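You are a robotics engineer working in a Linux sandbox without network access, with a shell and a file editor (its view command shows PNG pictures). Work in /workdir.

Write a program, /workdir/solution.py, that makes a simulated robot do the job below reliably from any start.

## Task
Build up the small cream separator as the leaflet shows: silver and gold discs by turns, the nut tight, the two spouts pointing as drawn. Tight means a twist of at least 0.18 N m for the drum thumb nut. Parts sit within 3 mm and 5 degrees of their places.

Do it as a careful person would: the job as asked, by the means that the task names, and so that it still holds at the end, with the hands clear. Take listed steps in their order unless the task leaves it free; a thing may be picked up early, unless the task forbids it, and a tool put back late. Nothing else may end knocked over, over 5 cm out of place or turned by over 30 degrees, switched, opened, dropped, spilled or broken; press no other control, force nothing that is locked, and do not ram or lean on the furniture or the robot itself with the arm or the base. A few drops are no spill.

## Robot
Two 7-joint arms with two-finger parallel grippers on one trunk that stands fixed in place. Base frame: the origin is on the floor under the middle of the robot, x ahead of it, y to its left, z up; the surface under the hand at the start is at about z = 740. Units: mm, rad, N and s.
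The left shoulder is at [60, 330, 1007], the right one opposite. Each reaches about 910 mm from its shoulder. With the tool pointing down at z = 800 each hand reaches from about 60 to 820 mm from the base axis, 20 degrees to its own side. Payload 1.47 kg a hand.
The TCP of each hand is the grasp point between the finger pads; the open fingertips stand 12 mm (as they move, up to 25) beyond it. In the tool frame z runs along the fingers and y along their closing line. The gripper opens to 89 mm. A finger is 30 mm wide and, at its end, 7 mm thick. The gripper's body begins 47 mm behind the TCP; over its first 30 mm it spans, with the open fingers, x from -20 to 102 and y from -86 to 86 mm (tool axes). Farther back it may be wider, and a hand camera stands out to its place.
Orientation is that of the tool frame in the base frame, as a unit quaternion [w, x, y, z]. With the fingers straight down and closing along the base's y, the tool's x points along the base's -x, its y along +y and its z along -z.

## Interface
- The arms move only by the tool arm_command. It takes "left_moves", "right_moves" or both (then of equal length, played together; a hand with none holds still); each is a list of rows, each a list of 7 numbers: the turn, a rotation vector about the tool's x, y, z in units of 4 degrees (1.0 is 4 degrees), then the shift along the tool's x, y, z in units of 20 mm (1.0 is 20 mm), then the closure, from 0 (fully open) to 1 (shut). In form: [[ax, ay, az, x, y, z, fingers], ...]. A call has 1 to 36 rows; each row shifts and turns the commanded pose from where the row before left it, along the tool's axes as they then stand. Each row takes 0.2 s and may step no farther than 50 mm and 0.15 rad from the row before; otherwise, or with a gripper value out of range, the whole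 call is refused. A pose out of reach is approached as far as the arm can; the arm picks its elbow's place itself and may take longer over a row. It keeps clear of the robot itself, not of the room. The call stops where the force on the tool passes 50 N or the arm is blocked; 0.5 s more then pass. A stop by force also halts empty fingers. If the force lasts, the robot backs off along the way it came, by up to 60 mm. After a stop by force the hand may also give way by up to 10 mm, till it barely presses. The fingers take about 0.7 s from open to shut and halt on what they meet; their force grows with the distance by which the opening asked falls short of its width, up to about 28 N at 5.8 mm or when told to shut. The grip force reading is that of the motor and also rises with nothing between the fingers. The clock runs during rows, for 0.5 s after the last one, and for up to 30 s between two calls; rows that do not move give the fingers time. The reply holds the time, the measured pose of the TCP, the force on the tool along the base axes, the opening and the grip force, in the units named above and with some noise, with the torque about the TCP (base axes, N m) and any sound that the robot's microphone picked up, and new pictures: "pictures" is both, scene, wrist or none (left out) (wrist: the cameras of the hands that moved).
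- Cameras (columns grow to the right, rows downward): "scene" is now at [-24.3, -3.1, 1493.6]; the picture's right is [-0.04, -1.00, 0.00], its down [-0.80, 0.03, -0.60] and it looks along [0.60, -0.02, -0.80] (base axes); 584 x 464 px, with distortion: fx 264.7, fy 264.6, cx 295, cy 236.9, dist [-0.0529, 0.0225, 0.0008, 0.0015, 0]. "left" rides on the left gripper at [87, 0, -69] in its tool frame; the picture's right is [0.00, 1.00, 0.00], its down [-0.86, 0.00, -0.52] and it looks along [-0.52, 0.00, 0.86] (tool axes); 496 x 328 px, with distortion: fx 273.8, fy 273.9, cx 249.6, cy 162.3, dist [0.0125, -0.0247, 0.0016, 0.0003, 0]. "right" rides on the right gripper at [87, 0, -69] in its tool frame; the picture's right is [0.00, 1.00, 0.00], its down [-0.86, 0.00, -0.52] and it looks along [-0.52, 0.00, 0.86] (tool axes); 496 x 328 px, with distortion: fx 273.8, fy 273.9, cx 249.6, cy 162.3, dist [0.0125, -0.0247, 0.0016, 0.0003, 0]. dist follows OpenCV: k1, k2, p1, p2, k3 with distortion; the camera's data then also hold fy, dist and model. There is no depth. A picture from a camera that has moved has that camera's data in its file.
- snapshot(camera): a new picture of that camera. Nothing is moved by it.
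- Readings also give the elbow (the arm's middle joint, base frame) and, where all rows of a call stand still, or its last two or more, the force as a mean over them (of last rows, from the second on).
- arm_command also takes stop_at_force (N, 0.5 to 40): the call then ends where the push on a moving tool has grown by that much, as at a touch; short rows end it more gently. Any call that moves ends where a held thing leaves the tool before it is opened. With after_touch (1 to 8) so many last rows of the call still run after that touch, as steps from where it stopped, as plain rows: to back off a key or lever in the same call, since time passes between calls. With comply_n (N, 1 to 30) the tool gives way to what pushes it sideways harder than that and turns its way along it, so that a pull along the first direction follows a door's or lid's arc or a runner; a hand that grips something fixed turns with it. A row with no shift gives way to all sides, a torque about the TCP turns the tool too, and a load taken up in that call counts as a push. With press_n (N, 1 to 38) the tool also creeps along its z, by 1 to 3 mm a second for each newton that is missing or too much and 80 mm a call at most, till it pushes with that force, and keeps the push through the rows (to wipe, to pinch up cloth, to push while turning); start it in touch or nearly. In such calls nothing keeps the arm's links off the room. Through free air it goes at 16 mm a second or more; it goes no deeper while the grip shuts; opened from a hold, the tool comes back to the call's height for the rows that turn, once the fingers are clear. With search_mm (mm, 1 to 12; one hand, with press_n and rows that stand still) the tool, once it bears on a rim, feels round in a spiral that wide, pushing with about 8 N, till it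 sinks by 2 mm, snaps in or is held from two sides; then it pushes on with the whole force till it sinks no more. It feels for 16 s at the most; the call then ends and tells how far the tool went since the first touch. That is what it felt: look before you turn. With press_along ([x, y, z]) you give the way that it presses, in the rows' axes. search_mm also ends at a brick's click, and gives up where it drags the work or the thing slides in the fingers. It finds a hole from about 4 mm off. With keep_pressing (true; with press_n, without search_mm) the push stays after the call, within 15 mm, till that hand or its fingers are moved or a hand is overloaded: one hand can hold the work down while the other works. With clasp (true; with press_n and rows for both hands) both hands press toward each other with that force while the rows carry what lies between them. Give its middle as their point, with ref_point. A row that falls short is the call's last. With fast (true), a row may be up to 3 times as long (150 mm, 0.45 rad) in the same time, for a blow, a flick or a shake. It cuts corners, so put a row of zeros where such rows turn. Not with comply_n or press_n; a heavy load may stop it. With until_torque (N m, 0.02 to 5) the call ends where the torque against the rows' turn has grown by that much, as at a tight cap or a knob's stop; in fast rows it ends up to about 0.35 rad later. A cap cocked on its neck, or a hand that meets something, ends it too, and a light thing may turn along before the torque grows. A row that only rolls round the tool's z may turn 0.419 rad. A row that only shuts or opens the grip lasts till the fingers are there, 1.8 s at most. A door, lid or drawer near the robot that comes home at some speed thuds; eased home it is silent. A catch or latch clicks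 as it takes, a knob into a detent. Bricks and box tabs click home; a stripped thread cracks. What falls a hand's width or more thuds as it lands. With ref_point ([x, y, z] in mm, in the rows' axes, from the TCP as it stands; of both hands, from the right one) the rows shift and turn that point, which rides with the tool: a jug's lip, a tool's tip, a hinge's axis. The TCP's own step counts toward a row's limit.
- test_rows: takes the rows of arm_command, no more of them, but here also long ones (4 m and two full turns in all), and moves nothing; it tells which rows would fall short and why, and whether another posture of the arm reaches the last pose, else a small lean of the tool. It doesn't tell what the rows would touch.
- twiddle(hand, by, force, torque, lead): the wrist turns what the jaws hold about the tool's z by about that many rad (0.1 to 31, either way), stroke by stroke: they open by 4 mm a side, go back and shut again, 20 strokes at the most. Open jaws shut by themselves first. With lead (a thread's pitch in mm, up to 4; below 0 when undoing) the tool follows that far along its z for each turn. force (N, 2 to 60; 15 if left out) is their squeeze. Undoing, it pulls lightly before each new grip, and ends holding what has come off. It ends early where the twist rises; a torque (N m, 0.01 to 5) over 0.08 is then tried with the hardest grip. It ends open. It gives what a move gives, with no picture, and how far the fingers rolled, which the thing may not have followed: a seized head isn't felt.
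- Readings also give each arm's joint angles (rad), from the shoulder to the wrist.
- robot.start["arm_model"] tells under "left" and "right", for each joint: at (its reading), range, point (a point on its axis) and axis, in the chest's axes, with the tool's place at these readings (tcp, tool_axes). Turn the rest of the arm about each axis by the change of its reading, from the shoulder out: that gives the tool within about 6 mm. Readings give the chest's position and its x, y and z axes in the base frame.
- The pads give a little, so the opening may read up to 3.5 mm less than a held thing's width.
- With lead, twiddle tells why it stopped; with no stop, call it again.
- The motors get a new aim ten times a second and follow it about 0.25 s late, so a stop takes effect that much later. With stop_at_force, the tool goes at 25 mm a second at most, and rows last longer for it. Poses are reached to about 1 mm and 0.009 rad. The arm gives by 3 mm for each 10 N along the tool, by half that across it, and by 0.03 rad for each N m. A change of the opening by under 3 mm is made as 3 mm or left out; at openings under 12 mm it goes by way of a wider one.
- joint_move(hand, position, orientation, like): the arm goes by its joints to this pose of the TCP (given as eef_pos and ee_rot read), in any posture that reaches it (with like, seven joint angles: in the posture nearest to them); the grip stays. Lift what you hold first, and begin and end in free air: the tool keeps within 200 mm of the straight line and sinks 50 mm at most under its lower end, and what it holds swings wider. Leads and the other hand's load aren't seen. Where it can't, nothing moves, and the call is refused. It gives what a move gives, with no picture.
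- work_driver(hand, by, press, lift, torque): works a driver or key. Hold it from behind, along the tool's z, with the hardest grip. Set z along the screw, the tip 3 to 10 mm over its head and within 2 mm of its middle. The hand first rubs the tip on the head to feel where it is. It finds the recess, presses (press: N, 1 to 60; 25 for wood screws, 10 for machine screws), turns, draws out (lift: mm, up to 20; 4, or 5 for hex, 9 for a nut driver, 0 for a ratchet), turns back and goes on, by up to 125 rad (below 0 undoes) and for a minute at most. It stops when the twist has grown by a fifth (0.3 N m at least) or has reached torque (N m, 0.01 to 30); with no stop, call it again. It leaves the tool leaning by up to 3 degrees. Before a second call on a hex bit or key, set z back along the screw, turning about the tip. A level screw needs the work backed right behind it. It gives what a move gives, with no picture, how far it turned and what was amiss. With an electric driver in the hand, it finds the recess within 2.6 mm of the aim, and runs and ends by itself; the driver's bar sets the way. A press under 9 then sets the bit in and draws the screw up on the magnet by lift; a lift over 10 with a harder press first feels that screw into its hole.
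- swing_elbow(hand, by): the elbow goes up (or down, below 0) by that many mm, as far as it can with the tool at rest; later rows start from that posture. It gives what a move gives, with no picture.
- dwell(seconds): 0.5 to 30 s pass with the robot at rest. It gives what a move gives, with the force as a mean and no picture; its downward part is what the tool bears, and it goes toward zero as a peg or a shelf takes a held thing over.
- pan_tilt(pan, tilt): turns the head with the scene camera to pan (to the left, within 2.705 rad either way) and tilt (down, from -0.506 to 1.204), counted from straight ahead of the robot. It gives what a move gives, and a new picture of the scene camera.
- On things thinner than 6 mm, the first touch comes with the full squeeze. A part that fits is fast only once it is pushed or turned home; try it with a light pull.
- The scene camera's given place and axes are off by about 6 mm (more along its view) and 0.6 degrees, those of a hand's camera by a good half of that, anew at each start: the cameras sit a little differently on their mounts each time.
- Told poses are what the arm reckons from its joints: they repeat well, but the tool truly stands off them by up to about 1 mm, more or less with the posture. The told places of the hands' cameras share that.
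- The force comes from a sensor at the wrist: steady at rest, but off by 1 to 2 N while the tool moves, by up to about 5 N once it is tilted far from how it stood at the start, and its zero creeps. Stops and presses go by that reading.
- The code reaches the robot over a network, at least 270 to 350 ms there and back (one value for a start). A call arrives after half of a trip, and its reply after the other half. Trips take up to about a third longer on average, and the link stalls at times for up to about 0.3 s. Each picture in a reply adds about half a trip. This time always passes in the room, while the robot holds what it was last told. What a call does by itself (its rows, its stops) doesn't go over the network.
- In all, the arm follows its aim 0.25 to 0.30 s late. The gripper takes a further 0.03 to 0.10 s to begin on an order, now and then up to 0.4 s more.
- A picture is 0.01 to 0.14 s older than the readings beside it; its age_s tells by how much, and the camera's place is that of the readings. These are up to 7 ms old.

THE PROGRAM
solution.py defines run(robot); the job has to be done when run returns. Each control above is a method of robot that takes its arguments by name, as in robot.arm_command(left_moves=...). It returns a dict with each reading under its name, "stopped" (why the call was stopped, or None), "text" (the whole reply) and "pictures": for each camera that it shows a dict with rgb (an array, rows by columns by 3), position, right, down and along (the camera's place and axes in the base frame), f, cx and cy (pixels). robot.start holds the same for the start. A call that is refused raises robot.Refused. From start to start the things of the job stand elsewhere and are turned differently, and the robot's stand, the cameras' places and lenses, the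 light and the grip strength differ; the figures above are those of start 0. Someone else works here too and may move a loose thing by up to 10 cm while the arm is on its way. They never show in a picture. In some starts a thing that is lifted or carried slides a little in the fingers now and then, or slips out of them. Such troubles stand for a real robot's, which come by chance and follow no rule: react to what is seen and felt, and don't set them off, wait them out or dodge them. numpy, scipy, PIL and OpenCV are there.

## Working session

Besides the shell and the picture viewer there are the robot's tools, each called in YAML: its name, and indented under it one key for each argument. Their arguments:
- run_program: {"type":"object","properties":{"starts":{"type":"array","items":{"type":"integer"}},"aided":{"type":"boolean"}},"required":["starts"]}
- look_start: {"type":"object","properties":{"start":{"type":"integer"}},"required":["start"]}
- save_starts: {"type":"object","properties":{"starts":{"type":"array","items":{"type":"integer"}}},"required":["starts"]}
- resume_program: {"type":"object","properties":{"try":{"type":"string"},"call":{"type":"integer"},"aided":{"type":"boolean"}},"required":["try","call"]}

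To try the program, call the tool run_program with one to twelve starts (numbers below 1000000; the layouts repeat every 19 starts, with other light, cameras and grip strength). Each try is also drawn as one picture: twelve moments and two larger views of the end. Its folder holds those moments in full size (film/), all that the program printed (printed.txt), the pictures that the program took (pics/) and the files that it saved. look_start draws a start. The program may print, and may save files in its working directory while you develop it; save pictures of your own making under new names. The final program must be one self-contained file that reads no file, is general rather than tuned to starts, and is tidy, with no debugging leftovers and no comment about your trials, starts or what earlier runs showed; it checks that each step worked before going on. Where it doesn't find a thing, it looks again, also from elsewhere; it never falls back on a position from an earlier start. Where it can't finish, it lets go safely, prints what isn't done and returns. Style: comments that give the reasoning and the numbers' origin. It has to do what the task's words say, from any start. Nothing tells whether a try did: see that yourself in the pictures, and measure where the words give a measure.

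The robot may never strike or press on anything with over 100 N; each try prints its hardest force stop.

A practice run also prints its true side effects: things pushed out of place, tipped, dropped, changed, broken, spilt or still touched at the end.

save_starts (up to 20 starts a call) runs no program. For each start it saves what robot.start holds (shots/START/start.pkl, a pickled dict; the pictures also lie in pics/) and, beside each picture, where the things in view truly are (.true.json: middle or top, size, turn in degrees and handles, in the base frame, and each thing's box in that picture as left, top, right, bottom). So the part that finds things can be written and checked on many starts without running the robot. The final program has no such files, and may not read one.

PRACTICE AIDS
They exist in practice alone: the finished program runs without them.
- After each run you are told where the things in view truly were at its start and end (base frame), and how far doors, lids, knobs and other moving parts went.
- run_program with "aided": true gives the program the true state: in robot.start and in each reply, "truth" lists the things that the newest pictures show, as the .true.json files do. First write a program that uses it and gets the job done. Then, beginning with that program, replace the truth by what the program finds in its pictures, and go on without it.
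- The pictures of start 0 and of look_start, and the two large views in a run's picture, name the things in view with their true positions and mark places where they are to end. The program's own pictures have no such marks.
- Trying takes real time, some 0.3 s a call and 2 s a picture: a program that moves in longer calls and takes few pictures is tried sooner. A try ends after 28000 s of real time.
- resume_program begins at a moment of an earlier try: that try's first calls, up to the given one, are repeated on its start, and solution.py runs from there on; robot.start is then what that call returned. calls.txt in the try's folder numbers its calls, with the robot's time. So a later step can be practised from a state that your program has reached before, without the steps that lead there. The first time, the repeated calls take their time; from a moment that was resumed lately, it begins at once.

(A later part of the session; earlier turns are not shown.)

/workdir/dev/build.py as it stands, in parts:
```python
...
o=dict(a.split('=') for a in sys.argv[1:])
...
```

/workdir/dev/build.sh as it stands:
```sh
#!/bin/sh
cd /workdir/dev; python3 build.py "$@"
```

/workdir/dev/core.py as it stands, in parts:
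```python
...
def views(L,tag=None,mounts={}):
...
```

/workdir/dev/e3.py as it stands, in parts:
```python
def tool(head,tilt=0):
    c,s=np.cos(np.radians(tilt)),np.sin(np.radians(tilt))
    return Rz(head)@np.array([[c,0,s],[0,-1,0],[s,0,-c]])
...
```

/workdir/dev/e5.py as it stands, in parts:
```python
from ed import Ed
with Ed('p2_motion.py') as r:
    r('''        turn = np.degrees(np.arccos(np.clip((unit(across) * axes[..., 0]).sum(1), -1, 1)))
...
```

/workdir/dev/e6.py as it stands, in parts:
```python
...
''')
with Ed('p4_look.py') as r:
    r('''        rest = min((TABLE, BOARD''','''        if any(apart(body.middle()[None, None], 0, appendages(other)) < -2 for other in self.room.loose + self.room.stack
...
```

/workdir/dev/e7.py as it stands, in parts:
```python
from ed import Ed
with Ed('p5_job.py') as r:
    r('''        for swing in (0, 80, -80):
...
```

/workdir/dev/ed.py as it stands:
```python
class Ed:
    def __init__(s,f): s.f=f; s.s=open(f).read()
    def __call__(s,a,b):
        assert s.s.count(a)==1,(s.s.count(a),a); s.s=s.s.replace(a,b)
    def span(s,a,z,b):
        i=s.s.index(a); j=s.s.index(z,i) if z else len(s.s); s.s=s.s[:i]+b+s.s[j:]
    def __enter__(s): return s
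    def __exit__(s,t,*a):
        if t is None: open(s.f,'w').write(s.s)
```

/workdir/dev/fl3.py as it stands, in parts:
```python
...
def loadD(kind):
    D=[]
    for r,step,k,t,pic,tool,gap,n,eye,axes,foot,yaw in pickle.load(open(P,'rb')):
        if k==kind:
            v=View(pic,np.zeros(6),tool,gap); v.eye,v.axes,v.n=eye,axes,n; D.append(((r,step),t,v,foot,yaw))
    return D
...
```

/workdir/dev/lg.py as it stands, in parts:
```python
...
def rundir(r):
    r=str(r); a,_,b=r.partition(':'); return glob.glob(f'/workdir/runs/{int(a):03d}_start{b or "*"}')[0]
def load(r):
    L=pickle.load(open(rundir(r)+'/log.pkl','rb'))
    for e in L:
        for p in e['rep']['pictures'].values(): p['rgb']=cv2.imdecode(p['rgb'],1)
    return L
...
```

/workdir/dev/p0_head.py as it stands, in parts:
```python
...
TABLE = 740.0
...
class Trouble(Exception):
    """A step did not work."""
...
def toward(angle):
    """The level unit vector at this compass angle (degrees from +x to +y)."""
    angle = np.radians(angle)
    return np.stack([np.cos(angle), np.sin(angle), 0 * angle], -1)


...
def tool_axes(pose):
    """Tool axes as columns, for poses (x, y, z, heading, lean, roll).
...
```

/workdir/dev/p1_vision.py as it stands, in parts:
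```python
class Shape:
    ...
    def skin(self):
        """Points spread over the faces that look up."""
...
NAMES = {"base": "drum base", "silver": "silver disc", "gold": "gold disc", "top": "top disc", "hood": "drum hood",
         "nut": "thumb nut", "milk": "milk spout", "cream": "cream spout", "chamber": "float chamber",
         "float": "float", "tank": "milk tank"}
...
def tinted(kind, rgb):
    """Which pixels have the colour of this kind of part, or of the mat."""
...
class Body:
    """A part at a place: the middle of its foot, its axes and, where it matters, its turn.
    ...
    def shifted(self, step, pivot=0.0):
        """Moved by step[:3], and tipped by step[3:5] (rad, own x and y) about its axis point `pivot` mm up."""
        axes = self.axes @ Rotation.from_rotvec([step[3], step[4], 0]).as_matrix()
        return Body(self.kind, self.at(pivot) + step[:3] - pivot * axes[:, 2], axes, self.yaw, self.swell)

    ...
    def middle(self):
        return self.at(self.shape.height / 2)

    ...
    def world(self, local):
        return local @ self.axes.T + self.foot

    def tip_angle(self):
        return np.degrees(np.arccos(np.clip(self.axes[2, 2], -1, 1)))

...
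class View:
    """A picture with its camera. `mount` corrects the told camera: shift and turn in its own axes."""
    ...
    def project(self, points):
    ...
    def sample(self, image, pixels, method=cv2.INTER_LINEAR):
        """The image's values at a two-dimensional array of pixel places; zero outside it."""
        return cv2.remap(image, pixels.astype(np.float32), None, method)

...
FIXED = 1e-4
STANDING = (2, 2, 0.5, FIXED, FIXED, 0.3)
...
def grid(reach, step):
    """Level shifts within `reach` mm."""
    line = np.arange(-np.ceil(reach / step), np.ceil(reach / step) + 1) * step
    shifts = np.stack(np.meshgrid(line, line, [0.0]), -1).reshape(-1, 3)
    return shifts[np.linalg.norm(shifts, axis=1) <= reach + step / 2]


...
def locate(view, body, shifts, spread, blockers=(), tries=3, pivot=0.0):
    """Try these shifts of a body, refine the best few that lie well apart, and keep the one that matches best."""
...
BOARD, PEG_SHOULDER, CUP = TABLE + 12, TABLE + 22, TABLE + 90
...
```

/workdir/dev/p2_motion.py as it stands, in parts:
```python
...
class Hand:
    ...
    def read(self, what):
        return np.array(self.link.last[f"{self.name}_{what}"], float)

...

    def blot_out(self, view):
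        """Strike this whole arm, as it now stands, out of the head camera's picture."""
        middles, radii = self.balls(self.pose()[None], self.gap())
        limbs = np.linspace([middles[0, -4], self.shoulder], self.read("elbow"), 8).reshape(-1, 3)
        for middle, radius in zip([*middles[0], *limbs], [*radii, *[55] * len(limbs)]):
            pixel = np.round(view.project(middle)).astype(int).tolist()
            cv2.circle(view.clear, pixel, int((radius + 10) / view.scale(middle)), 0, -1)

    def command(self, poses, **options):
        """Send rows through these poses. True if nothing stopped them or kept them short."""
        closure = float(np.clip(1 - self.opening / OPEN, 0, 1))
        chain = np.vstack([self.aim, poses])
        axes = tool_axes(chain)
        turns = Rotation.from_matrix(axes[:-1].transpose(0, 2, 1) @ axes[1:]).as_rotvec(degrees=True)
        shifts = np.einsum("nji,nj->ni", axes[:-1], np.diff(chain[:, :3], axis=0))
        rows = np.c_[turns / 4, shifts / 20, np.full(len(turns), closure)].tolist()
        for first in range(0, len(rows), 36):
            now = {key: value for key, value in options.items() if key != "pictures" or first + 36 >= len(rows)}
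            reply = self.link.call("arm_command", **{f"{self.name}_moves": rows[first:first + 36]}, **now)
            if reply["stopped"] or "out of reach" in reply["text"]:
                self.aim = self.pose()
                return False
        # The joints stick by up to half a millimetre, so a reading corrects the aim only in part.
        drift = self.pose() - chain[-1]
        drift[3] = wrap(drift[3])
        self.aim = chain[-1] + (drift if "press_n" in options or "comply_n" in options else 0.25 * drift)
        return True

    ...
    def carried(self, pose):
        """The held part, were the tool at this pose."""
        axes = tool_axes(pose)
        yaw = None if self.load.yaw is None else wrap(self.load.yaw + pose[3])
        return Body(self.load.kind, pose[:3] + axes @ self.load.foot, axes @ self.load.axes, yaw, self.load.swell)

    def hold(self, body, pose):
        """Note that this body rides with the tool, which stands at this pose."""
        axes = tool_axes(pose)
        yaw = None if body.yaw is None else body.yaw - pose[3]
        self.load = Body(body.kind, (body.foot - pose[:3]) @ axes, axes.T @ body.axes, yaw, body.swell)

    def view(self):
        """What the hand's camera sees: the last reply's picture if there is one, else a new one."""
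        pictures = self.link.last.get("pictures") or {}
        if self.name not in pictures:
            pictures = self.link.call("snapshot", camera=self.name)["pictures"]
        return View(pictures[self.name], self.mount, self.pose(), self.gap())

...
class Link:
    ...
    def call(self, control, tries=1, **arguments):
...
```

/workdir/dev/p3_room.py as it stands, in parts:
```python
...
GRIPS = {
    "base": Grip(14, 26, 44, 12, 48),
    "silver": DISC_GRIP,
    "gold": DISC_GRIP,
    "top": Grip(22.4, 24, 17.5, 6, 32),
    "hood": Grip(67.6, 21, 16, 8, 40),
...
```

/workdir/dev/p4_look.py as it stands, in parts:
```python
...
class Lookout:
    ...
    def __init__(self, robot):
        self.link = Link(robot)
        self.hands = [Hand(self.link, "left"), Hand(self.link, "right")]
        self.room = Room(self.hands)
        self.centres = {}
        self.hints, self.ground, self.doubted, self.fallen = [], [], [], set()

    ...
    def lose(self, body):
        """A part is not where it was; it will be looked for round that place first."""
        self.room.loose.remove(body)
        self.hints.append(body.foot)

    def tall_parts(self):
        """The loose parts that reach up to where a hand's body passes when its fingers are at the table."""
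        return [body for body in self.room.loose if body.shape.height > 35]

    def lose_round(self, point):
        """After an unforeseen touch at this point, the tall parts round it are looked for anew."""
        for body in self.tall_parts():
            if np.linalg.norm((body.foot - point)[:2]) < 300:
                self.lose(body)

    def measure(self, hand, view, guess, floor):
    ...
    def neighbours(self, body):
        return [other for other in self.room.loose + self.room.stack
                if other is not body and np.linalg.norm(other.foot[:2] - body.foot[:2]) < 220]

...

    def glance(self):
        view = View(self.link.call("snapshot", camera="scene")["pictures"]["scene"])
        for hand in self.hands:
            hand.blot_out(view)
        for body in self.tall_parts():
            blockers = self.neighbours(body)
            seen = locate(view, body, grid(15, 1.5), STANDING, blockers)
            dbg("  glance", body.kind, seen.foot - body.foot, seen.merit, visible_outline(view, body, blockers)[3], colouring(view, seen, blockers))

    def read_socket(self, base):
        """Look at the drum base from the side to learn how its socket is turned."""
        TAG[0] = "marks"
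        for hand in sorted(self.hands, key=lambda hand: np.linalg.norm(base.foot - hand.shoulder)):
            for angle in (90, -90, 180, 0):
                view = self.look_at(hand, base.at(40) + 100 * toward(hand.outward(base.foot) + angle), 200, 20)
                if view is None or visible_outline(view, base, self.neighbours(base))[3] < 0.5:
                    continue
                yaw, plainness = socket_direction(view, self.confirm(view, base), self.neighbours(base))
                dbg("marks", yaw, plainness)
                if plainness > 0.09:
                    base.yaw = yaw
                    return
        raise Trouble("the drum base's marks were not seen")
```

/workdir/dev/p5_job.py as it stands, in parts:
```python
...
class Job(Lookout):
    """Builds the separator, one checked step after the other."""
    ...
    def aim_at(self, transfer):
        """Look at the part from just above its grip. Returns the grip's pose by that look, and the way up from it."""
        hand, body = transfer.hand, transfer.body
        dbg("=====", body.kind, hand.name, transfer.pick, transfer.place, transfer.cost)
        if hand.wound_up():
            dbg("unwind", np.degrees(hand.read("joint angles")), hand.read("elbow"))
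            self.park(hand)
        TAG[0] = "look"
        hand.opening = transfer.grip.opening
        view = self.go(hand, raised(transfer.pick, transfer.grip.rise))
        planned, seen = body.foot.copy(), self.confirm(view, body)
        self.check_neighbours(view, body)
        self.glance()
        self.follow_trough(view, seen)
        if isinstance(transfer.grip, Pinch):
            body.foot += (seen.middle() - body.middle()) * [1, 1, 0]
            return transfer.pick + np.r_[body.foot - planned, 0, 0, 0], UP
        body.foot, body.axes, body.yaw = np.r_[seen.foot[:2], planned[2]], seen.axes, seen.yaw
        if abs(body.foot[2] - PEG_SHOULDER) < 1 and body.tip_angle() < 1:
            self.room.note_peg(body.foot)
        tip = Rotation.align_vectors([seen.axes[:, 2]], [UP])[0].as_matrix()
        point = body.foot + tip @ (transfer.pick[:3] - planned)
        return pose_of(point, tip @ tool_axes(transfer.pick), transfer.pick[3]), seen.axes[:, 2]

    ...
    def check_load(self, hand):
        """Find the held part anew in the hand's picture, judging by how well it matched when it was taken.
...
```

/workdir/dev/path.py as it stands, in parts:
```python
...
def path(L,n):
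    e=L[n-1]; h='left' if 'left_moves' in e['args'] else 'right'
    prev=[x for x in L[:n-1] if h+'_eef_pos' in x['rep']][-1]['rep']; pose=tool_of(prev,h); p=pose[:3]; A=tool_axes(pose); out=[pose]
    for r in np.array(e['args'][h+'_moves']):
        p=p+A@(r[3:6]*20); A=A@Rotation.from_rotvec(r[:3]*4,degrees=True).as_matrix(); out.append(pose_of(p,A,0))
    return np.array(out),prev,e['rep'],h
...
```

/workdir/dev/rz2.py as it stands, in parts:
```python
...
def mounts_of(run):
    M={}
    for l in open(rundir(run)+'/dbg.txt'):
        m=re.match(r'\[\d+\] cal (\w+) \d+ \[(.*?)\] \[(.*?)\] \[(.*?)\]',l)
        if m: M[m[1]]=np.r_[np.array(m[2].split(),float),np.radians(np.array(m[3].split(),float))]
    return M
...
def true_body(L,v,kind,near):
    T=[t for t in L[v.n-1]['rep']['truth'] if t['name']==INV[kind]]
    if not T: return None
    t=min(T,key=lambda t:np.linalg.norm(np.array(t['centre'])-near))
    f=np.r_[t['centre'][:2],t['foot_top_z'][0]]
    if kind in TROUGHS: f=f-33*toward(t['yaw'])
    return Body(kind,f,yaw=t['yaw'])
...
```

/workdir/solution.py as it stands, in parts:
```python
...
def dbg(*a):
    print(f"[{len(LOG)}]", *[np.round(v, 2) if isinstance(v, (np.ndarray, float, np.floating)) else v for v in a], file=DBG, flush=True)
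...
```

View /workdir/tmp/a.png

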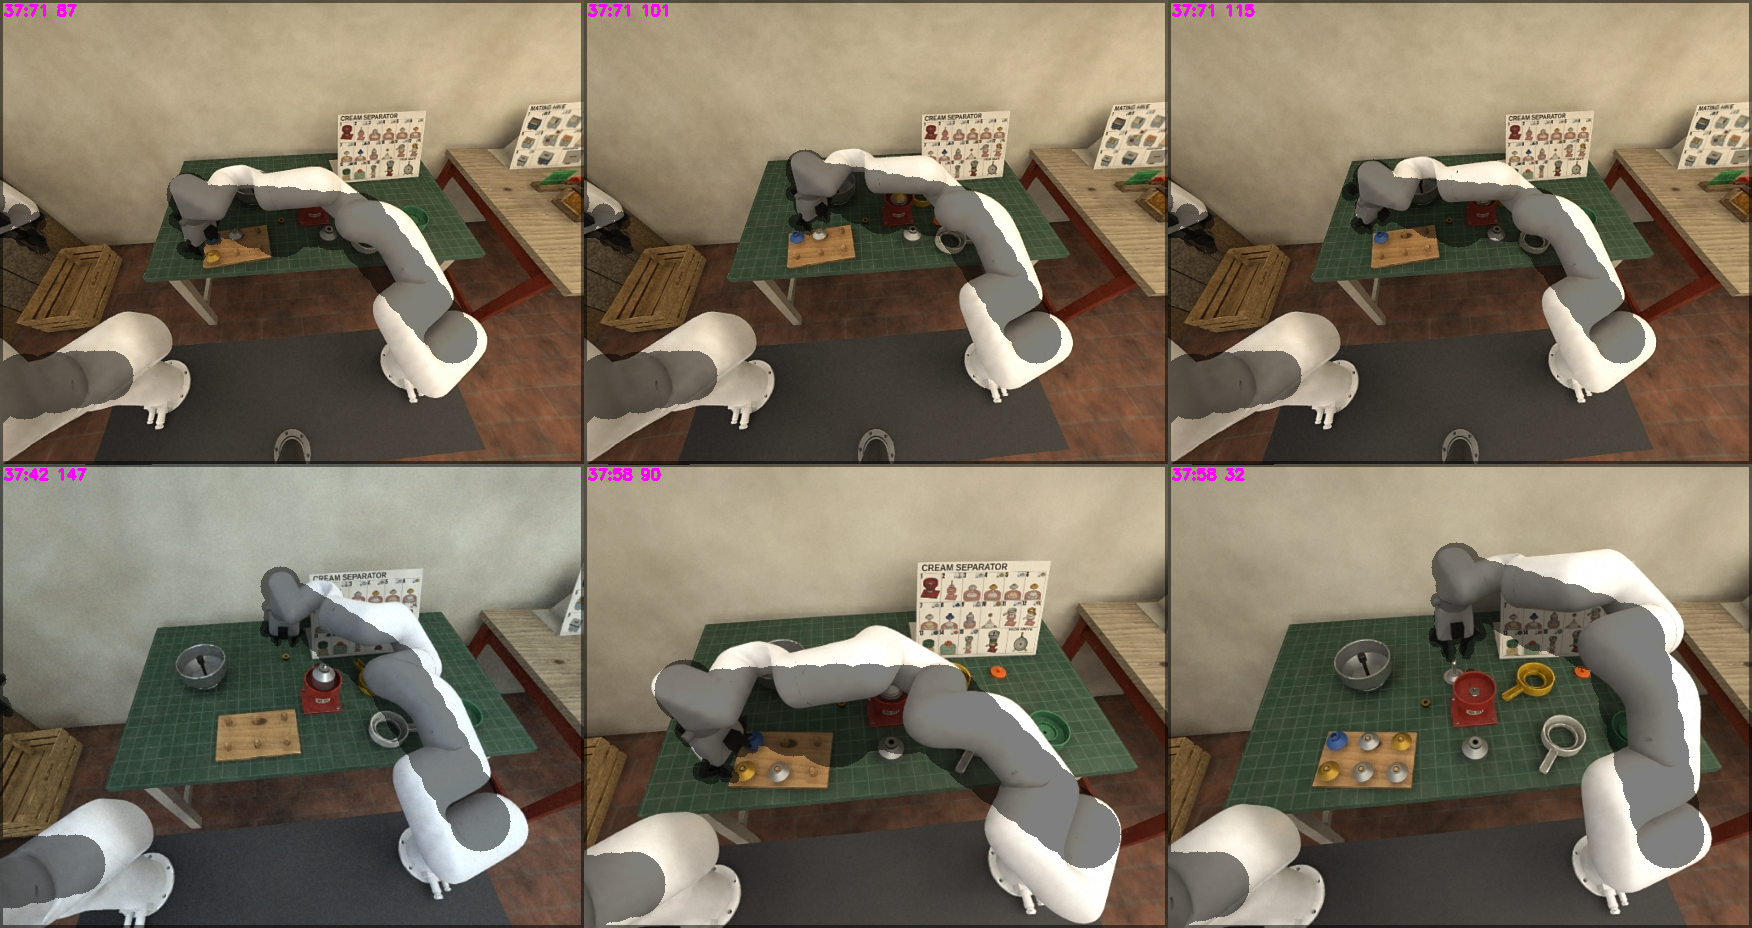

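```bash
cd /workdir/dev; sed -n 375,402p p1_vision.py; cat > /tmp/gl2.py <<'EOF'
import sys; sys.path.insert(0,'/workdir/dev')
from rz2 import *
rng=np.random.default_rng(0)
def test(view,body,blockers):
    seen = locate(view, body, grid(15, 1.5), STANDING, blockers)
    points = body.world(body.shape.skin())
    rgb = view.sample(view.rgb, view.project(points)[None])
    bare=(tinted("mat", rgb) & ~tinted(body.kind, rgb)).mean()
    return seen.merit,bare
R={}
for run in ('37:71','37:42','37:58','37:72','37:73'):
    L=load(run); st=pickle.load(open(rundir(run)+'/states.pkl','rb'))
    for e in L:
        if e['call']!='snapshot' or 'scene' not in e['rep']['pictures']: continue
        s=st[max(k for k in st if k<e['n'])]; B=[Body(k,f,np.array(a),y) for k,f,a,y in s['loose']]; S=[Body(k,f,np.array(a),y) for k,f,a,y in s['stack']]
        v=View(e['rep']['pictures']['scene']); tool=min([L[e['n']-2]['rep'][h+'_eef_pos'] for h in('left','right')],key=lambda p:p[2])
        for b in B:
            if b.shape.height>35 and np.linalg.norm((b.foot-tool)[:2])<330:
                bl=[o for o in B+S if o is not b]
                g=Body(b.kind,b.foot+rng.uniform(50,100)*toward(rng.uniform(0,360)))
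                R.setdefault(b.kind,[]).append((*test(v,b,bl),*test(v,g,bl)))
for k,a in R.items():
    a=np.array(a); print(k,len(a),'false',((a[:,0]<.45)&(a[:,1]>.25)).sum(),'hit',((a[:,2]<.45)&(a[:,3]>.25)).sum(),((a[:,2]<.55)&(a[:,3]>.2)).sum(),'bare at true',np.sort(a[:,1])[-4:],'where merit low',np.sort(a[a[:,0]<.55,1])[-4:])
EOF
python3 /tmp/gl2.py
```

```text
        if None in sights:
            break

        def misses(trial):
            return np.concatenate([((view.project(body.world(points)) - found) * normals).sum(1)
                                   for view, body, (points, _, found, normals) in zip(views, placed(trial), sights)])

        values = solve(misses, values, spread, scale)
        guesses = placed(values)
    quality = min(match(view, guess) for view, guess in zip(views, guesses))
    return values[:6], stand.shifted(np.r_[values[6:9], 0, 0]), quality


def colouring(view, body, blockers=()):
    """The share of the body's visible faces that has its colour."""
    points = body.world(body.shape.skin())
    if body.kind == "nut" and body.tip_angle() > 45:
        # Polished brass shows its colour only where it faces up.
        points = body.world(turned([(13.1, 0, 4), (13.1, 0, 9)], np.arange(0, 360, 4.0)).reshape(-1, 3))
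        points = points[points[:, 2] > points[:, 2].max() - 5]
    points = points[view.shows(points, [body, *blockers] if body.tip_angle() < 20 else blockers)]
    if len(points) < 15:
        return 0.0
    return float(tinted(body.kind, view.sample(view.rgb, view.project(points)[None])).mean())


class Plan:
    """A picture redrawn as a plan of a level plane, where every level circle is round."""
tank 39 false 0 hit 20 23 bare at true [0.5  0.53 0.53 0.55] where merit low [0.13 0.14 0.19 0.25]
milk 13 false 0 hit 13 13 bare at true [0.18 0.18 0.2  0.22] where merit low [0.03]
hood 25 false 0 hit 15 17 bare at true [0.1 0.1 0.1 0.1] where merit low [0.   0.01]
base 5 false 0 hit 5 5 bare at true [0.04 0.05 0.09 0.14] where merit low [0.03]
cream 16 false 0 hit 8 9 bare at true [0.03 0.03 0.04 0.04] where merit low [0.   0.   0.   0.02]
chamber 11 false 0 hit 2 2 bare at true [0.01 0.01 0.01 0.04] where merit low []
```

```bash
cd /workdir/dev; mkdir -p bak6; cp p?_*.py bak6/; cat > /tmp/e.py <<'EOF'
from ed import Ed
import re
s=open('p2_motion.py').read()
a=s.index('    def blot_out'); b=s.index('    def command')
open('p2_motion.py','w').write(s[:a]+s[b:])
s=open('p4_look.py').read()
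a=s.index('    def glance'); b=s.index('    def read_socket')
s=s[:a]+'''    def glance(self, body):
        """The head camera checks the tall parts round this one, as the hand's camera can't see behind the hand.

        The arm hides much, so a part counts as moved only where bare mat shows in its
        place. The tank mirrors the mat, so each part may raise this alarm just once.
        """
        others = [other for other in self.tall_parts(body.foot) if other.kind not in (body.kind, *self.suspected)]
        view = View(self.link.call("snapshot", camera="scene")["pictures"]["scene"]) if others else None
        for other in others:
            rgb = view.sample(view.rgb, view.project(other.world(other.shape.skin()))[None])
            bare = (tinted("mat", rgb) & ~tinted(other.kind, rgb)).mean()
            if bare > 0.3 and locate(view, other, grid(15, 1.5), STANDING, self.neighbours(other)).merit < 0.5:
                self.suspected.append(other.kind)
                self.lose(other)
                raise Trouble(f"the {NAMES[other.kind]} is not where it was")

'''+s[b:]
open('p4_look.py','w').write(s)
with Ed('p4_look.py') as r:
    r('''    def tall_parts(self):
        """The loose parts that reach up to where a hand's body passes when its fingers are at the table."""
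        return [body for body in self.room.loose if body.shape.height > 35]
''','''    def tall_parts(self, point):
        """The loose parts that a hand's body could meet with its fingers on the table at this point."""
        return [body for body in self.room.loose
                if body.shape.height > 35 and np.linalg.norm((body.foot - point)[:2]) < 300]
''')
    r('''        for body in self.tall_parts():
            if np.linalg.norm((body.foot - point)[:2]) < 300:
                self.lose(body)
''','''        for body in self.tall_parts(point):
            self.lose(body)
''')
    r("self.hints, self.ground, self.doubted, self.fallen = [], [], [], set()","self.hints, self.ground, self.doubted, self.suspected, self.fallen = [], [], [], [], set()")
with Ed('p5_job.py') as r:
    r("self.glance()","self.glance(body)")
EOF
PYTHONPATH=. python3 /tmp/e.py; ./build.sh; grep -E "^\[(8[3-9]|9[0-9]|10[0-9]|11[0-9]|12[0-9])\]" ../runs/037_start73/dbg.txt | grep -v glance | cut -c1-190; python3 lg.py 37:73 87-91,107-111 1 4
```

```text
[83] check silver [-0.   -0.   -2.53] tip 1.77 0.81 0.99
[83] ===== gold left [369.44 401.87 777.09  13.08   0.     0.  ] [548.03  -0.18 881.49 -34.09   0.     0.  ] -49.58
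[84] look gold [-0.4  -2.31  0.15] 0.99 1.0
[87] down 0.98 0.82
[88] gap 54.0 18.1 [-0.1 -0.1  0.7]
[88] shut [-0.87 -0.11  0.  ] 0.9 0.3
[89] held [ 0.59 -0.26 -0.26] tip 0.9 0.98 0.78 0.9 54.0
[90] held [-0.95  0.2  -0.89] tip 0.47 0.36 0.26 0.9 53.2
[90] TROUBLE the gold disc has shifted in the fingers 
[99] search ['gold'] [370.4 400.6 740. ] 0
[100]   strays gold [([370.0, 400.0, 770.0], 0.98), ([453.0, 310.0, 770.0], 0.43), ([454.0, 240.0, 770.0], 0.46), ([366.0, 398.0, 748.0], 0.71), ([370.0, 412.0, 748.0], 0.69), ([466.0, 252.0
[103]   measure gold [370.6  399.41 771.13] tip 0.66 low 22.56 0.95
[103] ===== gold left [370.51 399.45 777.09  42.62   0.     0.  ] [548.03  -0.18 881.49  -4.09   0.     0.  ] -44.92
[104] look gold [ 0.56 -0.95  0.04] 0.99 1.0
[107] down 0.99 0.83
[108] gap 54.0 18.3 [ 0.5 -0.5  0.4]
[108] shut [-0.2   0.28  0.  ] 1.0 0.29
[109] held [0.38 0.24 0.01] tip 0.76 0.96 0.59 1.0 54.0
[110] held [ 0.24  0.54 -1.41] tip 1.1 0.43 0.34 1.0 53.6
[110] TROUBLE the gold disc has shifted in the fingers 
[111]   TEXT arm_command ['stopped in row 15 (left hand): the held thing left the tool; the commanded pose is now the measured one']
[117] search ['gold'] [383.8 369.4 740. ] 0
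[118]   strays gold [([403.0, 353.0, 770.0], 0.63), ([453.0, 309.0, 770.0], 0.41), ([388.0, 361.0, 748.0], 0.82), ([462.0, 252.0, 748.0], 0.79), ([469.0, 347.0, 748.0], 0.95)]
[121]   measure gold [482.87 334.96 747.65] tip 82.33 low -21.2 0.64
[125]   measure gold [400.68 350.63 761.3 ] tip 179.31 low 12.9 0.88
[125] ===== gold left [402.21 356.23 782.11  75.   -45.     0.  ] [720.   180.   767.85  62.19  50.     0.  ] 68.06
[126] look gold [ 0.99 -1.45  0.5 ] 0.85 0.88
[129] down 0.9 0.33
```

View /workdir/tmp/a.png

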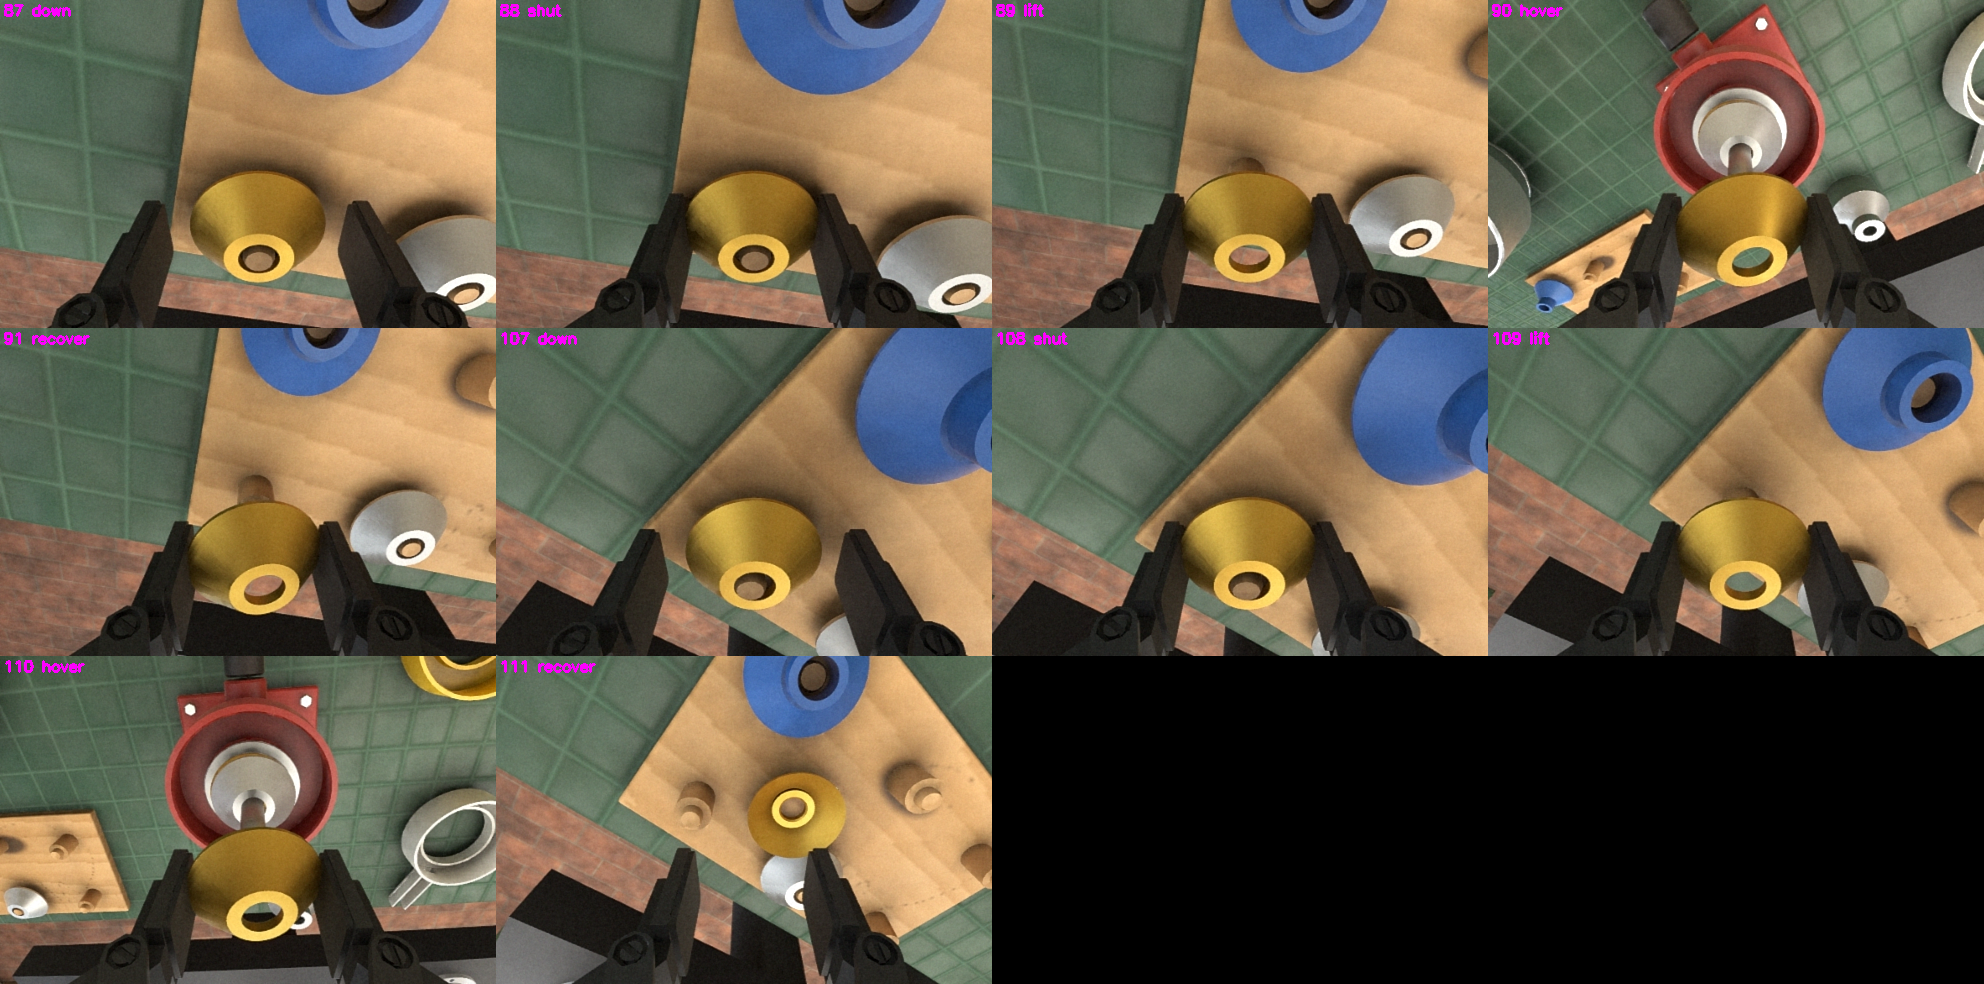

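```bash
cd /workdir/dev; cat > /tmp/e.py <<'EOF'
from ed import Ed
with Ed('p5_job.py') as r:
    r('''        for reach, swing in ((1.5, 0), (10, 0), (10, 6), (10, -6), (10, 12), (10, -12), (10, 20), (10, -20)):
            guess = expected.shifted(np.r_[0, 0, 0, np.radians(swing) * axes[:, 1] @ expected.axes[:, :2]], pivot)
''','''        for reach, tip in [(1.5, (0, 0))] + [(10, tip) for tip in TIPS_IN_HAND]:
            guess = expected.shifted(np.r_[0, 0, 0, axes[:, :2] @ np.radians(tip) @ expected.axes[:, :2]], pivot)
''')
    r('''# The heights over its seat at which''','''# A held part may swing about the closing line (tool y), or roll (tool x) as one side slides on its pad.
TIPS_IN_HAND = [(0, 0)] + [(side * x, side * y) for x, y in ((0, 6), (0, 12), (9, 0), (0, 20), (16, 0)) for side in (1, -1)]
# The heights over its seat at which''')
EOF
PYTHONPATH=. python3 /tmp/e.py; ./build.sh; cat fl3.py | head -30; cat > /tmp/rl.py <<'EOF'
import sys; sys.path.insert(0,'/workdir/dev')
from rz2 import *
import rz
class H(Hand):
    def __init__(s): s.load=None; s.opening=0
    def view(s): return s.v
    def gap(s): return s.v.gap
G=Job.check_load.__globals__; G['dbg']=lambda *a: print('   ',*[np.round(v,2) if not isinstance(v,str) else v for v in a])
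ims=[]
for run,n,kind,nxt in (('37:73',88,'gold',(89,90,91)),('37:73',108,'gold',(109,110)),('36:73',83,'gold',(84,85,86))):
    L=load(run); M=mounts_of(run); V={v.n:v for t in('shut','lift','hover','recover','place') for v in views(L,t,M)}
    v=V[n]; b=true_body(L,v,kind,v.tool[:3]); s=locate(v,b,grid(4,1),(1,1,.02,FIXED,FIXED,.3)); h=H(); h.hold(s,v.tool); h.load.merit=s.merit; job=Job.__new__(Job); print(run,n,s.merit)
    for m in nxt:
        h.v=V[m]
        try: job.check_load(h)
        except Trouble as t: print(t)
        c=h.carried(h.v.tool); T=min([t for t in L[m-1]['rep']['truth'] if t['name']=='cone disc'],key=lambda t:np.linalg.norm(t['centre']-c.foot)); print('      fit',c.middle(),c.tip_angle(),'true',T['centre'],T['tilt'])
EOF
python3 /tmp/rl.py; grep -E "^\[(8[0-9])\]" ../runs/036_start73/dbg.txt | cut -c1-150
```

```text
from rz2 import *
from scipy.optimize import least_squares
import sys
RUNS=[f'33:{s}' for s in range(55,67) if s!=60]+[f'36:{s}' for s in range(67,79)]
P='/workdir/tmp/all.pkl'
if not os.path.exists(P):
    D=[]
    for run in RUNS:
        L=load(run); M=mounts_of(run); S=steps_of(run)
        for v in views(L,None,M):
            tag=L[v.n-1]['tag']
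            if tag in('look','down','shut','lift','hover','place','check'):
                k=kind_at(S,v.n); step=[a for a,_ in S if a<v.n][-1]
                T=[t for t in L[v.n-1]['rep']['truth'] if t['name']==INV[k]]
                if not T: continue
                near=v.tool[:3] if tag!='check' else np.r_[STAND[int(run[3:])%19],900]
                t=min(T,key=lambda t:np.linalg.norm(np.array(t['centre'])-near))
                if t['tilt']>1: continue
                f=np.r_[t['centre'][:2],t['foot_top_z'][0]]
                if k in TROUGHS: f=f-33*toward(t['yaw'])
                D.append((run,step,k,tag,v.picture,v.tool,v.gap,v.n,v.eye,v.axes,f,t['yaw']))
    pickle.dump(D,open(P,'wb'))
def loadD(kind):
    D=[]
    for r,step,k,t,pic,tool,gap,n,eye,axes,foot,yaw in pickle.load(open(P,'rb')):
        if k==kind:
            v=View(pic,np.zeros(6),tool,gap); v.eye,v.axes,v.n=eye,axes,n; D.append(((r,step),t,v,foot,yaw))
    return D
if __name__=='__main__':
  kind=sys.argv[1]; D=loadD(kind); sh=SHAPES[kind]; n=len(sh.circles); p0=np.array(sh.circles+sh.lower,float); p=p0.copy(); print(kind,p0.tolist())
37:73 88 0.8349673202614379
    held [ 0.69 -0.39 -0.55] tip 0.88 0.97 0.79 0.83 54.0
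      fit [368.72 398.79 801.05] 0.16213193198155418 true [372.0, 400.0, 801.0] 1
    held [ 1.38  0.28 -2.63] tip 10.28 0.96 0.3 0.83 53.2
      fit [547.75  -3.06 945.36] 10.04224901776698 true [550.0, -3.0, 946.0] 10
    held [-0.42 -0.81  0.25] tip 0.2 0.95 0.5 0.83 53.2
      fit [371.79 398.5  818.04] 10.423888222323576 true [374.0, 400.0, 818.0] 11
37:73 108 1.0
    held [0.37 0.25 0.02] tip 0.77 0.96 0.6 1.0 54.0
      fit [370.26 398.89 800.45] 4.349220498310761e-05 true [373.0, 400.0, 801.0] 1
    held [ 0.67  0.39 -1.7 ] tip 7.98 0.96 0.33 1.0 53.6
      fit [547.59  -2.46 944.68] 7.887804345973988 true [550.0, -2.0, 945.0] 8
36:73 83 0.9389140271493213
    held [ 0.42 -0.32 -0.28] tip 0.93 0.95 0.93 0.94 54.0
      fit [368.3  399.02 800.25] 4.3626078958774095e-05 true [371.0, 400.0, 801.0] 1
    held [ 2.08  0.21 -1.78] tip 7.71 0.96 0.33 0.94 53.6
      fit [549.88  -2.54 944.97] 7.550337315826295 true [552.0, -3.0, 946.0] 8
    held [-0.22 -0.02 -0.26] tip 0.12 0.95 0.67 0.94 53.6
      fit [549.78  -2.34 930.97] 7.55033731582639 true [552.0, -3.0, 932.0] 8
[80] look gold [-0.37 -2.32  0.1 ] 0.99 0.99
[82] down 0.98 0.82
[83] gap 54.0 18.2 [-0.3 -0.2  0.9]
[83] shut [-0.45 -0.09  0.  ] 0.94 0.26
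[84] held [ 0.41 -0.32 -0.28] tip 0.94 0.95 0.93 0.94 54.0
[85] held [ 0.95  0.36 -1.01] tip 0.38 0.43 0.31 0.94 53.6
[86] held [ 0.29  0.32 -0.98] tip 0.57 0.43 0.3 0.94 53.6
[89] placed -0.14 [0.  0.5 0.5] 53.6 [0. 0. 0.]
```

```bash
cd /workdir/dev; cat > /tmp/sh.py <<'EOF'
import sys; sys.path.insert(0,'/workdir/dev')
from fl3 import *
for kind in ('milk','cream','chamber','hood','tank','base','top','nut','float','gold','silver'):
    D=loadD(kind); rows=[]
    for r in sorted({d[0] for d in D}):
        dd={d[1]:d for d in D if d[0]==r}
        if not all(t in dd for t in('look','shut')): continue
        v=dd['look'][2]; z=dd['look'][3][2]; z=min((TABLE,PEG_SHOULDER,BOARD),key=lambda q:abs(q-z)) if z<780 else z
        b=Body(kind,np.r_[dd['look'][3][:2],z]); s=locate(v,b,grid(8,1),STANDING); b.foot[:2]=s.foot[:2]
        v=dd['shut'][2]; ax=tool_axes(v.tool); o=[]
        for band,tries in ((1.2,3),(3.2,3),(3.2,5)):
            shifts = grid(5, 1)[abs(grid(5, 1) @ ax[:, 1]) < band]
            seen=locate(v,b,shifts,(1,1,1.5 if b.shape.wide else .02,FIXED,FIXED,.3),tries=tries)
            o+=[seen.merit,*((seen.foot-b.foot)@ax)[:2]]
        rows.append(o)
        if min(o[0],o[3])<.6 or np.hypot(o[1]-o[4],o[2]-o[5])>.7: print('  ',kind,r,np.round(o,2),'true shift',((dd['shut'][3]-dd['look'][3])@ax)[:2])
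    rows=np.array(rows); print(kind,len(rows),rows[:,::3].mean(0),rows[:,::3].min(0))
EOF
python3 /tmp/sh.py
```

```text
   milk ('33:61', 208) [ 0.47 -0.79 -0.56  0.87 -0.64 -2.17  0.87 -0.64 -2.17] true shift [-0.21 -2.23]
   milk ('33:66', 172) [ 0.52  0.57  1.01  0.86 -0.2   1.42  0.86 -0.2   1.42] true shift [0.82 2.08]
   milk ('36:68', 168) [ 0.41 -0.29  1.14  0.89 -1.37  1.33  0.89 -1.37  1.33] true shift [-1.54  1.89]
   milk ('36:76', 157) [ 0.39 -0.94 -0.28  0.83  2.68 -2.03  0.83  2.68 -2.03] true shift [ 3.17 -2.55]
milk 24 [0.8  0.87 0.87] [0.39 0.82 0.82]
cream 24 [0.87 0.87 0.87] [0.81 0.81 0.81]
   chamber ('33:57', 184) [ 0.35  4.06 -0.32  0.97  1.17  2.    0.97  1.17  2.  ] true shift [0.97 2.84]
   chamber ('36:69', 231) [ 0.5   1.77 -0.95  0.93  1.18 -1.73  0.93  1.18 -1.73] true shift [ 1.74 -1.4 ]
chamber 23 [0.89 0.94 0.94] [0.35 0.89 0.89]
   hood ('33:58', 124) [ 0.76 -1.08 -1.17  0.66  0.16 -1.32  0.66  0.16 -1.32] true shift [-0.15 -1.41]
   hood ('33:64', 123) [0.35 0.48 1.06 0.93 0.27 2.43 0.93 0.27 2.43] true shift [-0.1   2.23]
   hood ('36:76', 118) [ 0.66 -0.97  1.18  0.3  -0.28  1.37  0.3  -0.28  1.37] true shift [0.04 1.41]
hood 24 [0.76 0.77 0.77] [0.35 0.3  0.3 ]
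   tank ('36:69', 257) [ 0.51 -0.99  0.12  0.53 -0.98 -2.62  0.53 -0.98 -2.62] true shift [-0.17 -1.99]
   tank ('36:70', 230) [0.52 0.19 1.37 0.96 0.57 2.08 0.96 0.57 2.08] true shift [0.51 1.93]
tank 25 [0.85 0.87 0.87] [0.51 0.53 0.53]
   base ('33:55', 29) [0.59 0.79 0.92 0.59 0.79 0.92 0.59 0.79 0.92] true shift [0.21 1.4 ]
   base ('36:68', 31) [ 0.21  0.93 -0.24  0.21  0.93 -0.24  0.21  0.93 -0.24] true shift [0. 0.]
base 23 [0.77 0.77 0.77] [0.21 0.21 0.21]
top 23 [0.95 0.95 0.95] [0.85 0.85 0.85]
nut 28 [0.89 0.89 0.89] [0.72 0.72 0.72]
float 23 [0.89 0.89 0.89] [0.81 0.81 0.81]
gold 46 [0.91 0.91 0.91] [0.69 0.69 0.69]
silver 68 [0.94 0.94 0.94] [0.81 0.81 0.81]
```

```bash
cd /workdir/dev; cat > /tmp/sh.py <<'EOF'
import sys; sys.path.insert(0,'/workdir/dev')
from fl3 import *
for kind in ('milk','chamber','hood','tank','base'):
    D=loadD(kind); rows=[]
    for r in sorted({d[0] for d in D}):
        dd={d[1]:d for d in D if d[0]==r}
        if not all(t in dd for t in('look','shut','down')): continue
        v=dd['look'][2]; z=dd['look'][3][2]; z=min((TABLE,PEG_SHOULDER,BOARD),key=lambda q:abs(q-z)) if z<780 else z
        b=Body(kind,np.r_[dd['look'][3][:2],z]); s=locate(v,b,grid(8,1),STANDING); b.foot[:2]=s.foot[:2]
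        v=dd['shut'][2]; ax=tool_axes(v.tool); o=[]
        shifts = grid(5, 1)[abs(grid(5, 1) @ ax[:, 1]) < 3.2]
        seen=locate(v,b,shifts,(1,1,1.5 if b.shape.wide else .02,FIXED,FIXED,.3))
        s2=locate(v,b,shifts,(1,1,1.0,FIXED,FIXED,.3),tries=4)
        y0=(b.foot-dd['down'][2].tool[:3])@ax[:,1]; y1=(b.foot-v.tool[:3])@ax[:,1]; y2=(seen.foot-v.tool[:3])@ax[:,1]
        a=GRIPS[kind].aside*np.sign(y1)
        rows.append([y0-a,y1-a,y2-a,seen.merit,s2.merit,s2.foot[2]-b.foot[2]])
        if seen.merit<.62: print('  ',kind,r,np.round(rows[-1],2),(s2.foot-b.foot)@ax,seen.swell)
    rows=np.array(rows); print(kind,len(rows),rows.mean(0),rows.std(0),abs(rows).max(0))
EOF
python3 /tmp/sh.py
```

```text
milk 24 [ 0.1   0.07  0.21  0.87  0.87 -0.84] [0.53 0.53 0.77 0.02 0.02 0.37] [1.96 1.96 1.76 0.91 0.92 1.61]
chamber 23 [ 0.1   0.1   0.03  0.94  0.94 -0.63] [0.38 0.36 0.91 0.02 0.02 0.31] [0.83 0.83 2.02 0.98 0.98 1.11]
   hood ('36:76', 118) [-0.6  -0.6   0.77  0.3   0.81  1.23] [ 1.13  1.24 -1.24] 0.08534517499132209
hood 24 [-0.09 -0.11  0.05  0.77  0.91  0.5 ] [0.63 0.65 0.55 0.14 0.06 0.38] [1.94 2.02 0.95 0.95 1.   1.25]
   tank ('36:69', 257) [ 0.19 -0.01 -2.63  0.53  0.54 -0.22] [-0.97 -2.62 -0.06] -0.008402224592272757
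   tank ('36:73', 247) [0.13 0.15 0.11 0.61 0.63 0.28] [ 0.2  -0.04 -0.28] -0.12138082989442019
tank 25 [-0.11 -0.18 -0.09  0.87  0.87 -0.02] [0.71 0.65 0.85 0.1  0.09 0.42] [1.32 1.4  2.63 0.97 0.97 1.03]
   base ('33:55', 29) [-0.25 -0.37  0.56  0.59  0.76 -0.59] [0.32 0.89 0.59] -0.22738608997713045
   base ('36:68', 31) [-0.52 -0.55 -0.79  0.21  0.24  0.22] [ 1.17 -0.24 -0.22] 0.07631058291457117
base 23 [-0.05 -0.04  0.02  0.77  0.82 -0.34] [0.46 0.5  0.58 0.14 0.14 0.51] [1.46 1.59 1.13 0.94 0.96 0.98]
```

```bash
cd /workdir/dev; cat > /tmp/e.py <<'EOF'
from ed import Ed
with Ed('p5_job.py') as r:
    r('''        # The pads have centred the part and its height is still known, so this picture also tells its swell.
        # A wide part's size tells its height better than the arm does.
        shifts = grid(5, 1)[abs(grid(5, 1) @ tool_axes(pose)[:, 1]) < 1.2]
''','''        # The pads may have shifted the part by 3 mm, but its height is still known, so this picture tells its swell.
        # A wide part's size tells its height better than the arm does.
''')
    r("seen = locate(view, body, shifts, spread, self.neighbours(body))\n        dbg(\"shut\"","seen = locate(view, body, grid(4, 1), spread, self.neighbours(body))\n        dbg(\"shut\"")
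    r('''TIPS_IN_HAND = [(0, 0)] + [(side * x, side * y) for x, y in ((0, 6), (0, 12), (9, 0), (0, 20), (16, 0)) for side in (1, -1)]
''','''TIPS_IN_HAND = [(0, 0), (0, 6), (0, -6), (0, 12), (0, -12), (9, 0), (-9, 0), (0, 20), (0, -20), (16, 0), (-16, 0)]
''')
with Ed('p3_room.py') as r:
    r('''                               for poses in ends])
''','''                               for poses in ends])
    # The part may roll a little, and the fingers then have to come straight down on it, which they can within 715 mm.
    costs += 0.3 * np.maximum(np.linalg.norm((spots[:, :3] - hand.shoulder)[:, :2], axis=1) - 600, 0)
''')
EOF
PYTHONPATH=. python3 /tmp/e.py; ./build.sh; sed -i 's/for band,tries in ((1.2,3),(3.2,3),(3.2,5)):/for band,tries in ((3.2,3),(9,3),(9,3)):/' /dev/null; cat > /tmp/sh.py <<'EOF'
import sys; sys.path.insert(0,'/workdir/dev')
from fl3 import *
for kind in ('milk','cream','chamber','hood','tank','base','top','nut','float','gold','silver'):
    D=loadD(kind); rows=[]
    for r in sorted({d[0] for d in D}):
        dd={d[1]:d for d in D if d[0]==r}
        if not all(t in dd for t in('look','shut')): continue
        v=dd['look'][2]; z=dd['look'][3][2]; z=min((TABLE,PEG_SHOULDER,BOARD),key=lambda q:abs(q-z)) if z<780 else z
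        b=Body(kind,np.r_[dd['look'][3][:2],z]); s=locate(v,b,grid(8,1),STANDING); b.foot[:2]=s.foot[:2]
        v=dd['shut'][2]; ax=tool_axes(v.tool); o=[]
        for shifts in (grid(5, 1)[abs(grid(5, 1) @ ax[:, 1]) < 3.2],grid(4,1)):
            seen=locate(v,b,shifts,(1,1,1.5 if b.shape.wide else .02,FIXED,FIXED,.3))
            o+=[seen.merit,*((seen.foot-b.foot)@ax)[:2]]
        rows.append(o)
        if min(o[0],o[3])<.6 or np.hypot(o[1]-o[4],o[2]-o[5])>.5: print('  ',kind,r,np.round(o,2),'true shift',((dd['shut'][3]-dd['look'][3])@ax)[:2])
    rows=np.array(rows); print(kind,len(rows),rows[:,::3].mean(0),rows[:,::3].min(0))
EOF
python3 /tmp/sh.py
```

```text
milk 24 [0.87 0.87] [0.82 0.82]
cream 24 [0.87 0.87] [0.81 0.81]
chamber 23 [0.94 0.94] [0.89 0.89]
   hood ('36:76', 118) [ 0.3  -0.28  1.37  0.3  -0.28  1.37] true shift [0.04 1.41]
hood 24 [0.77 0.77] [0.3 0.3]
   tank ('36:69', 257) [ 0.53 -0.98 -2.62  0.53 -0.98 -2.62] true shift [-0.17 -1.99]
tank 25 [0.87 0.87] [0.53 0.53]
   base ('33:55', 29) [0.59 0.79 0.92 0.59 0.79 0.92] true shift [0.21 1.4 ]
   base ('36:68', 31) [ 0.21  0.93 -0.24  0.21  0.93 -0.24] true shift [0. 0.]
base 23 [0.77 0.77] [0.21 0.21]
top 23 [0.95 0.95] [0.85 0.85]
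nut 28 [0.89 0.89] [0.72 0.72]
float 23 [0.89 0.89] [0.81 0.81]
gold 46 [0.91 0.91] [0.69 0.69]
silver 68 [0.94 0.94] [0.81 0.81]
sed: couldn't edit /dev/null: not a regular file
```

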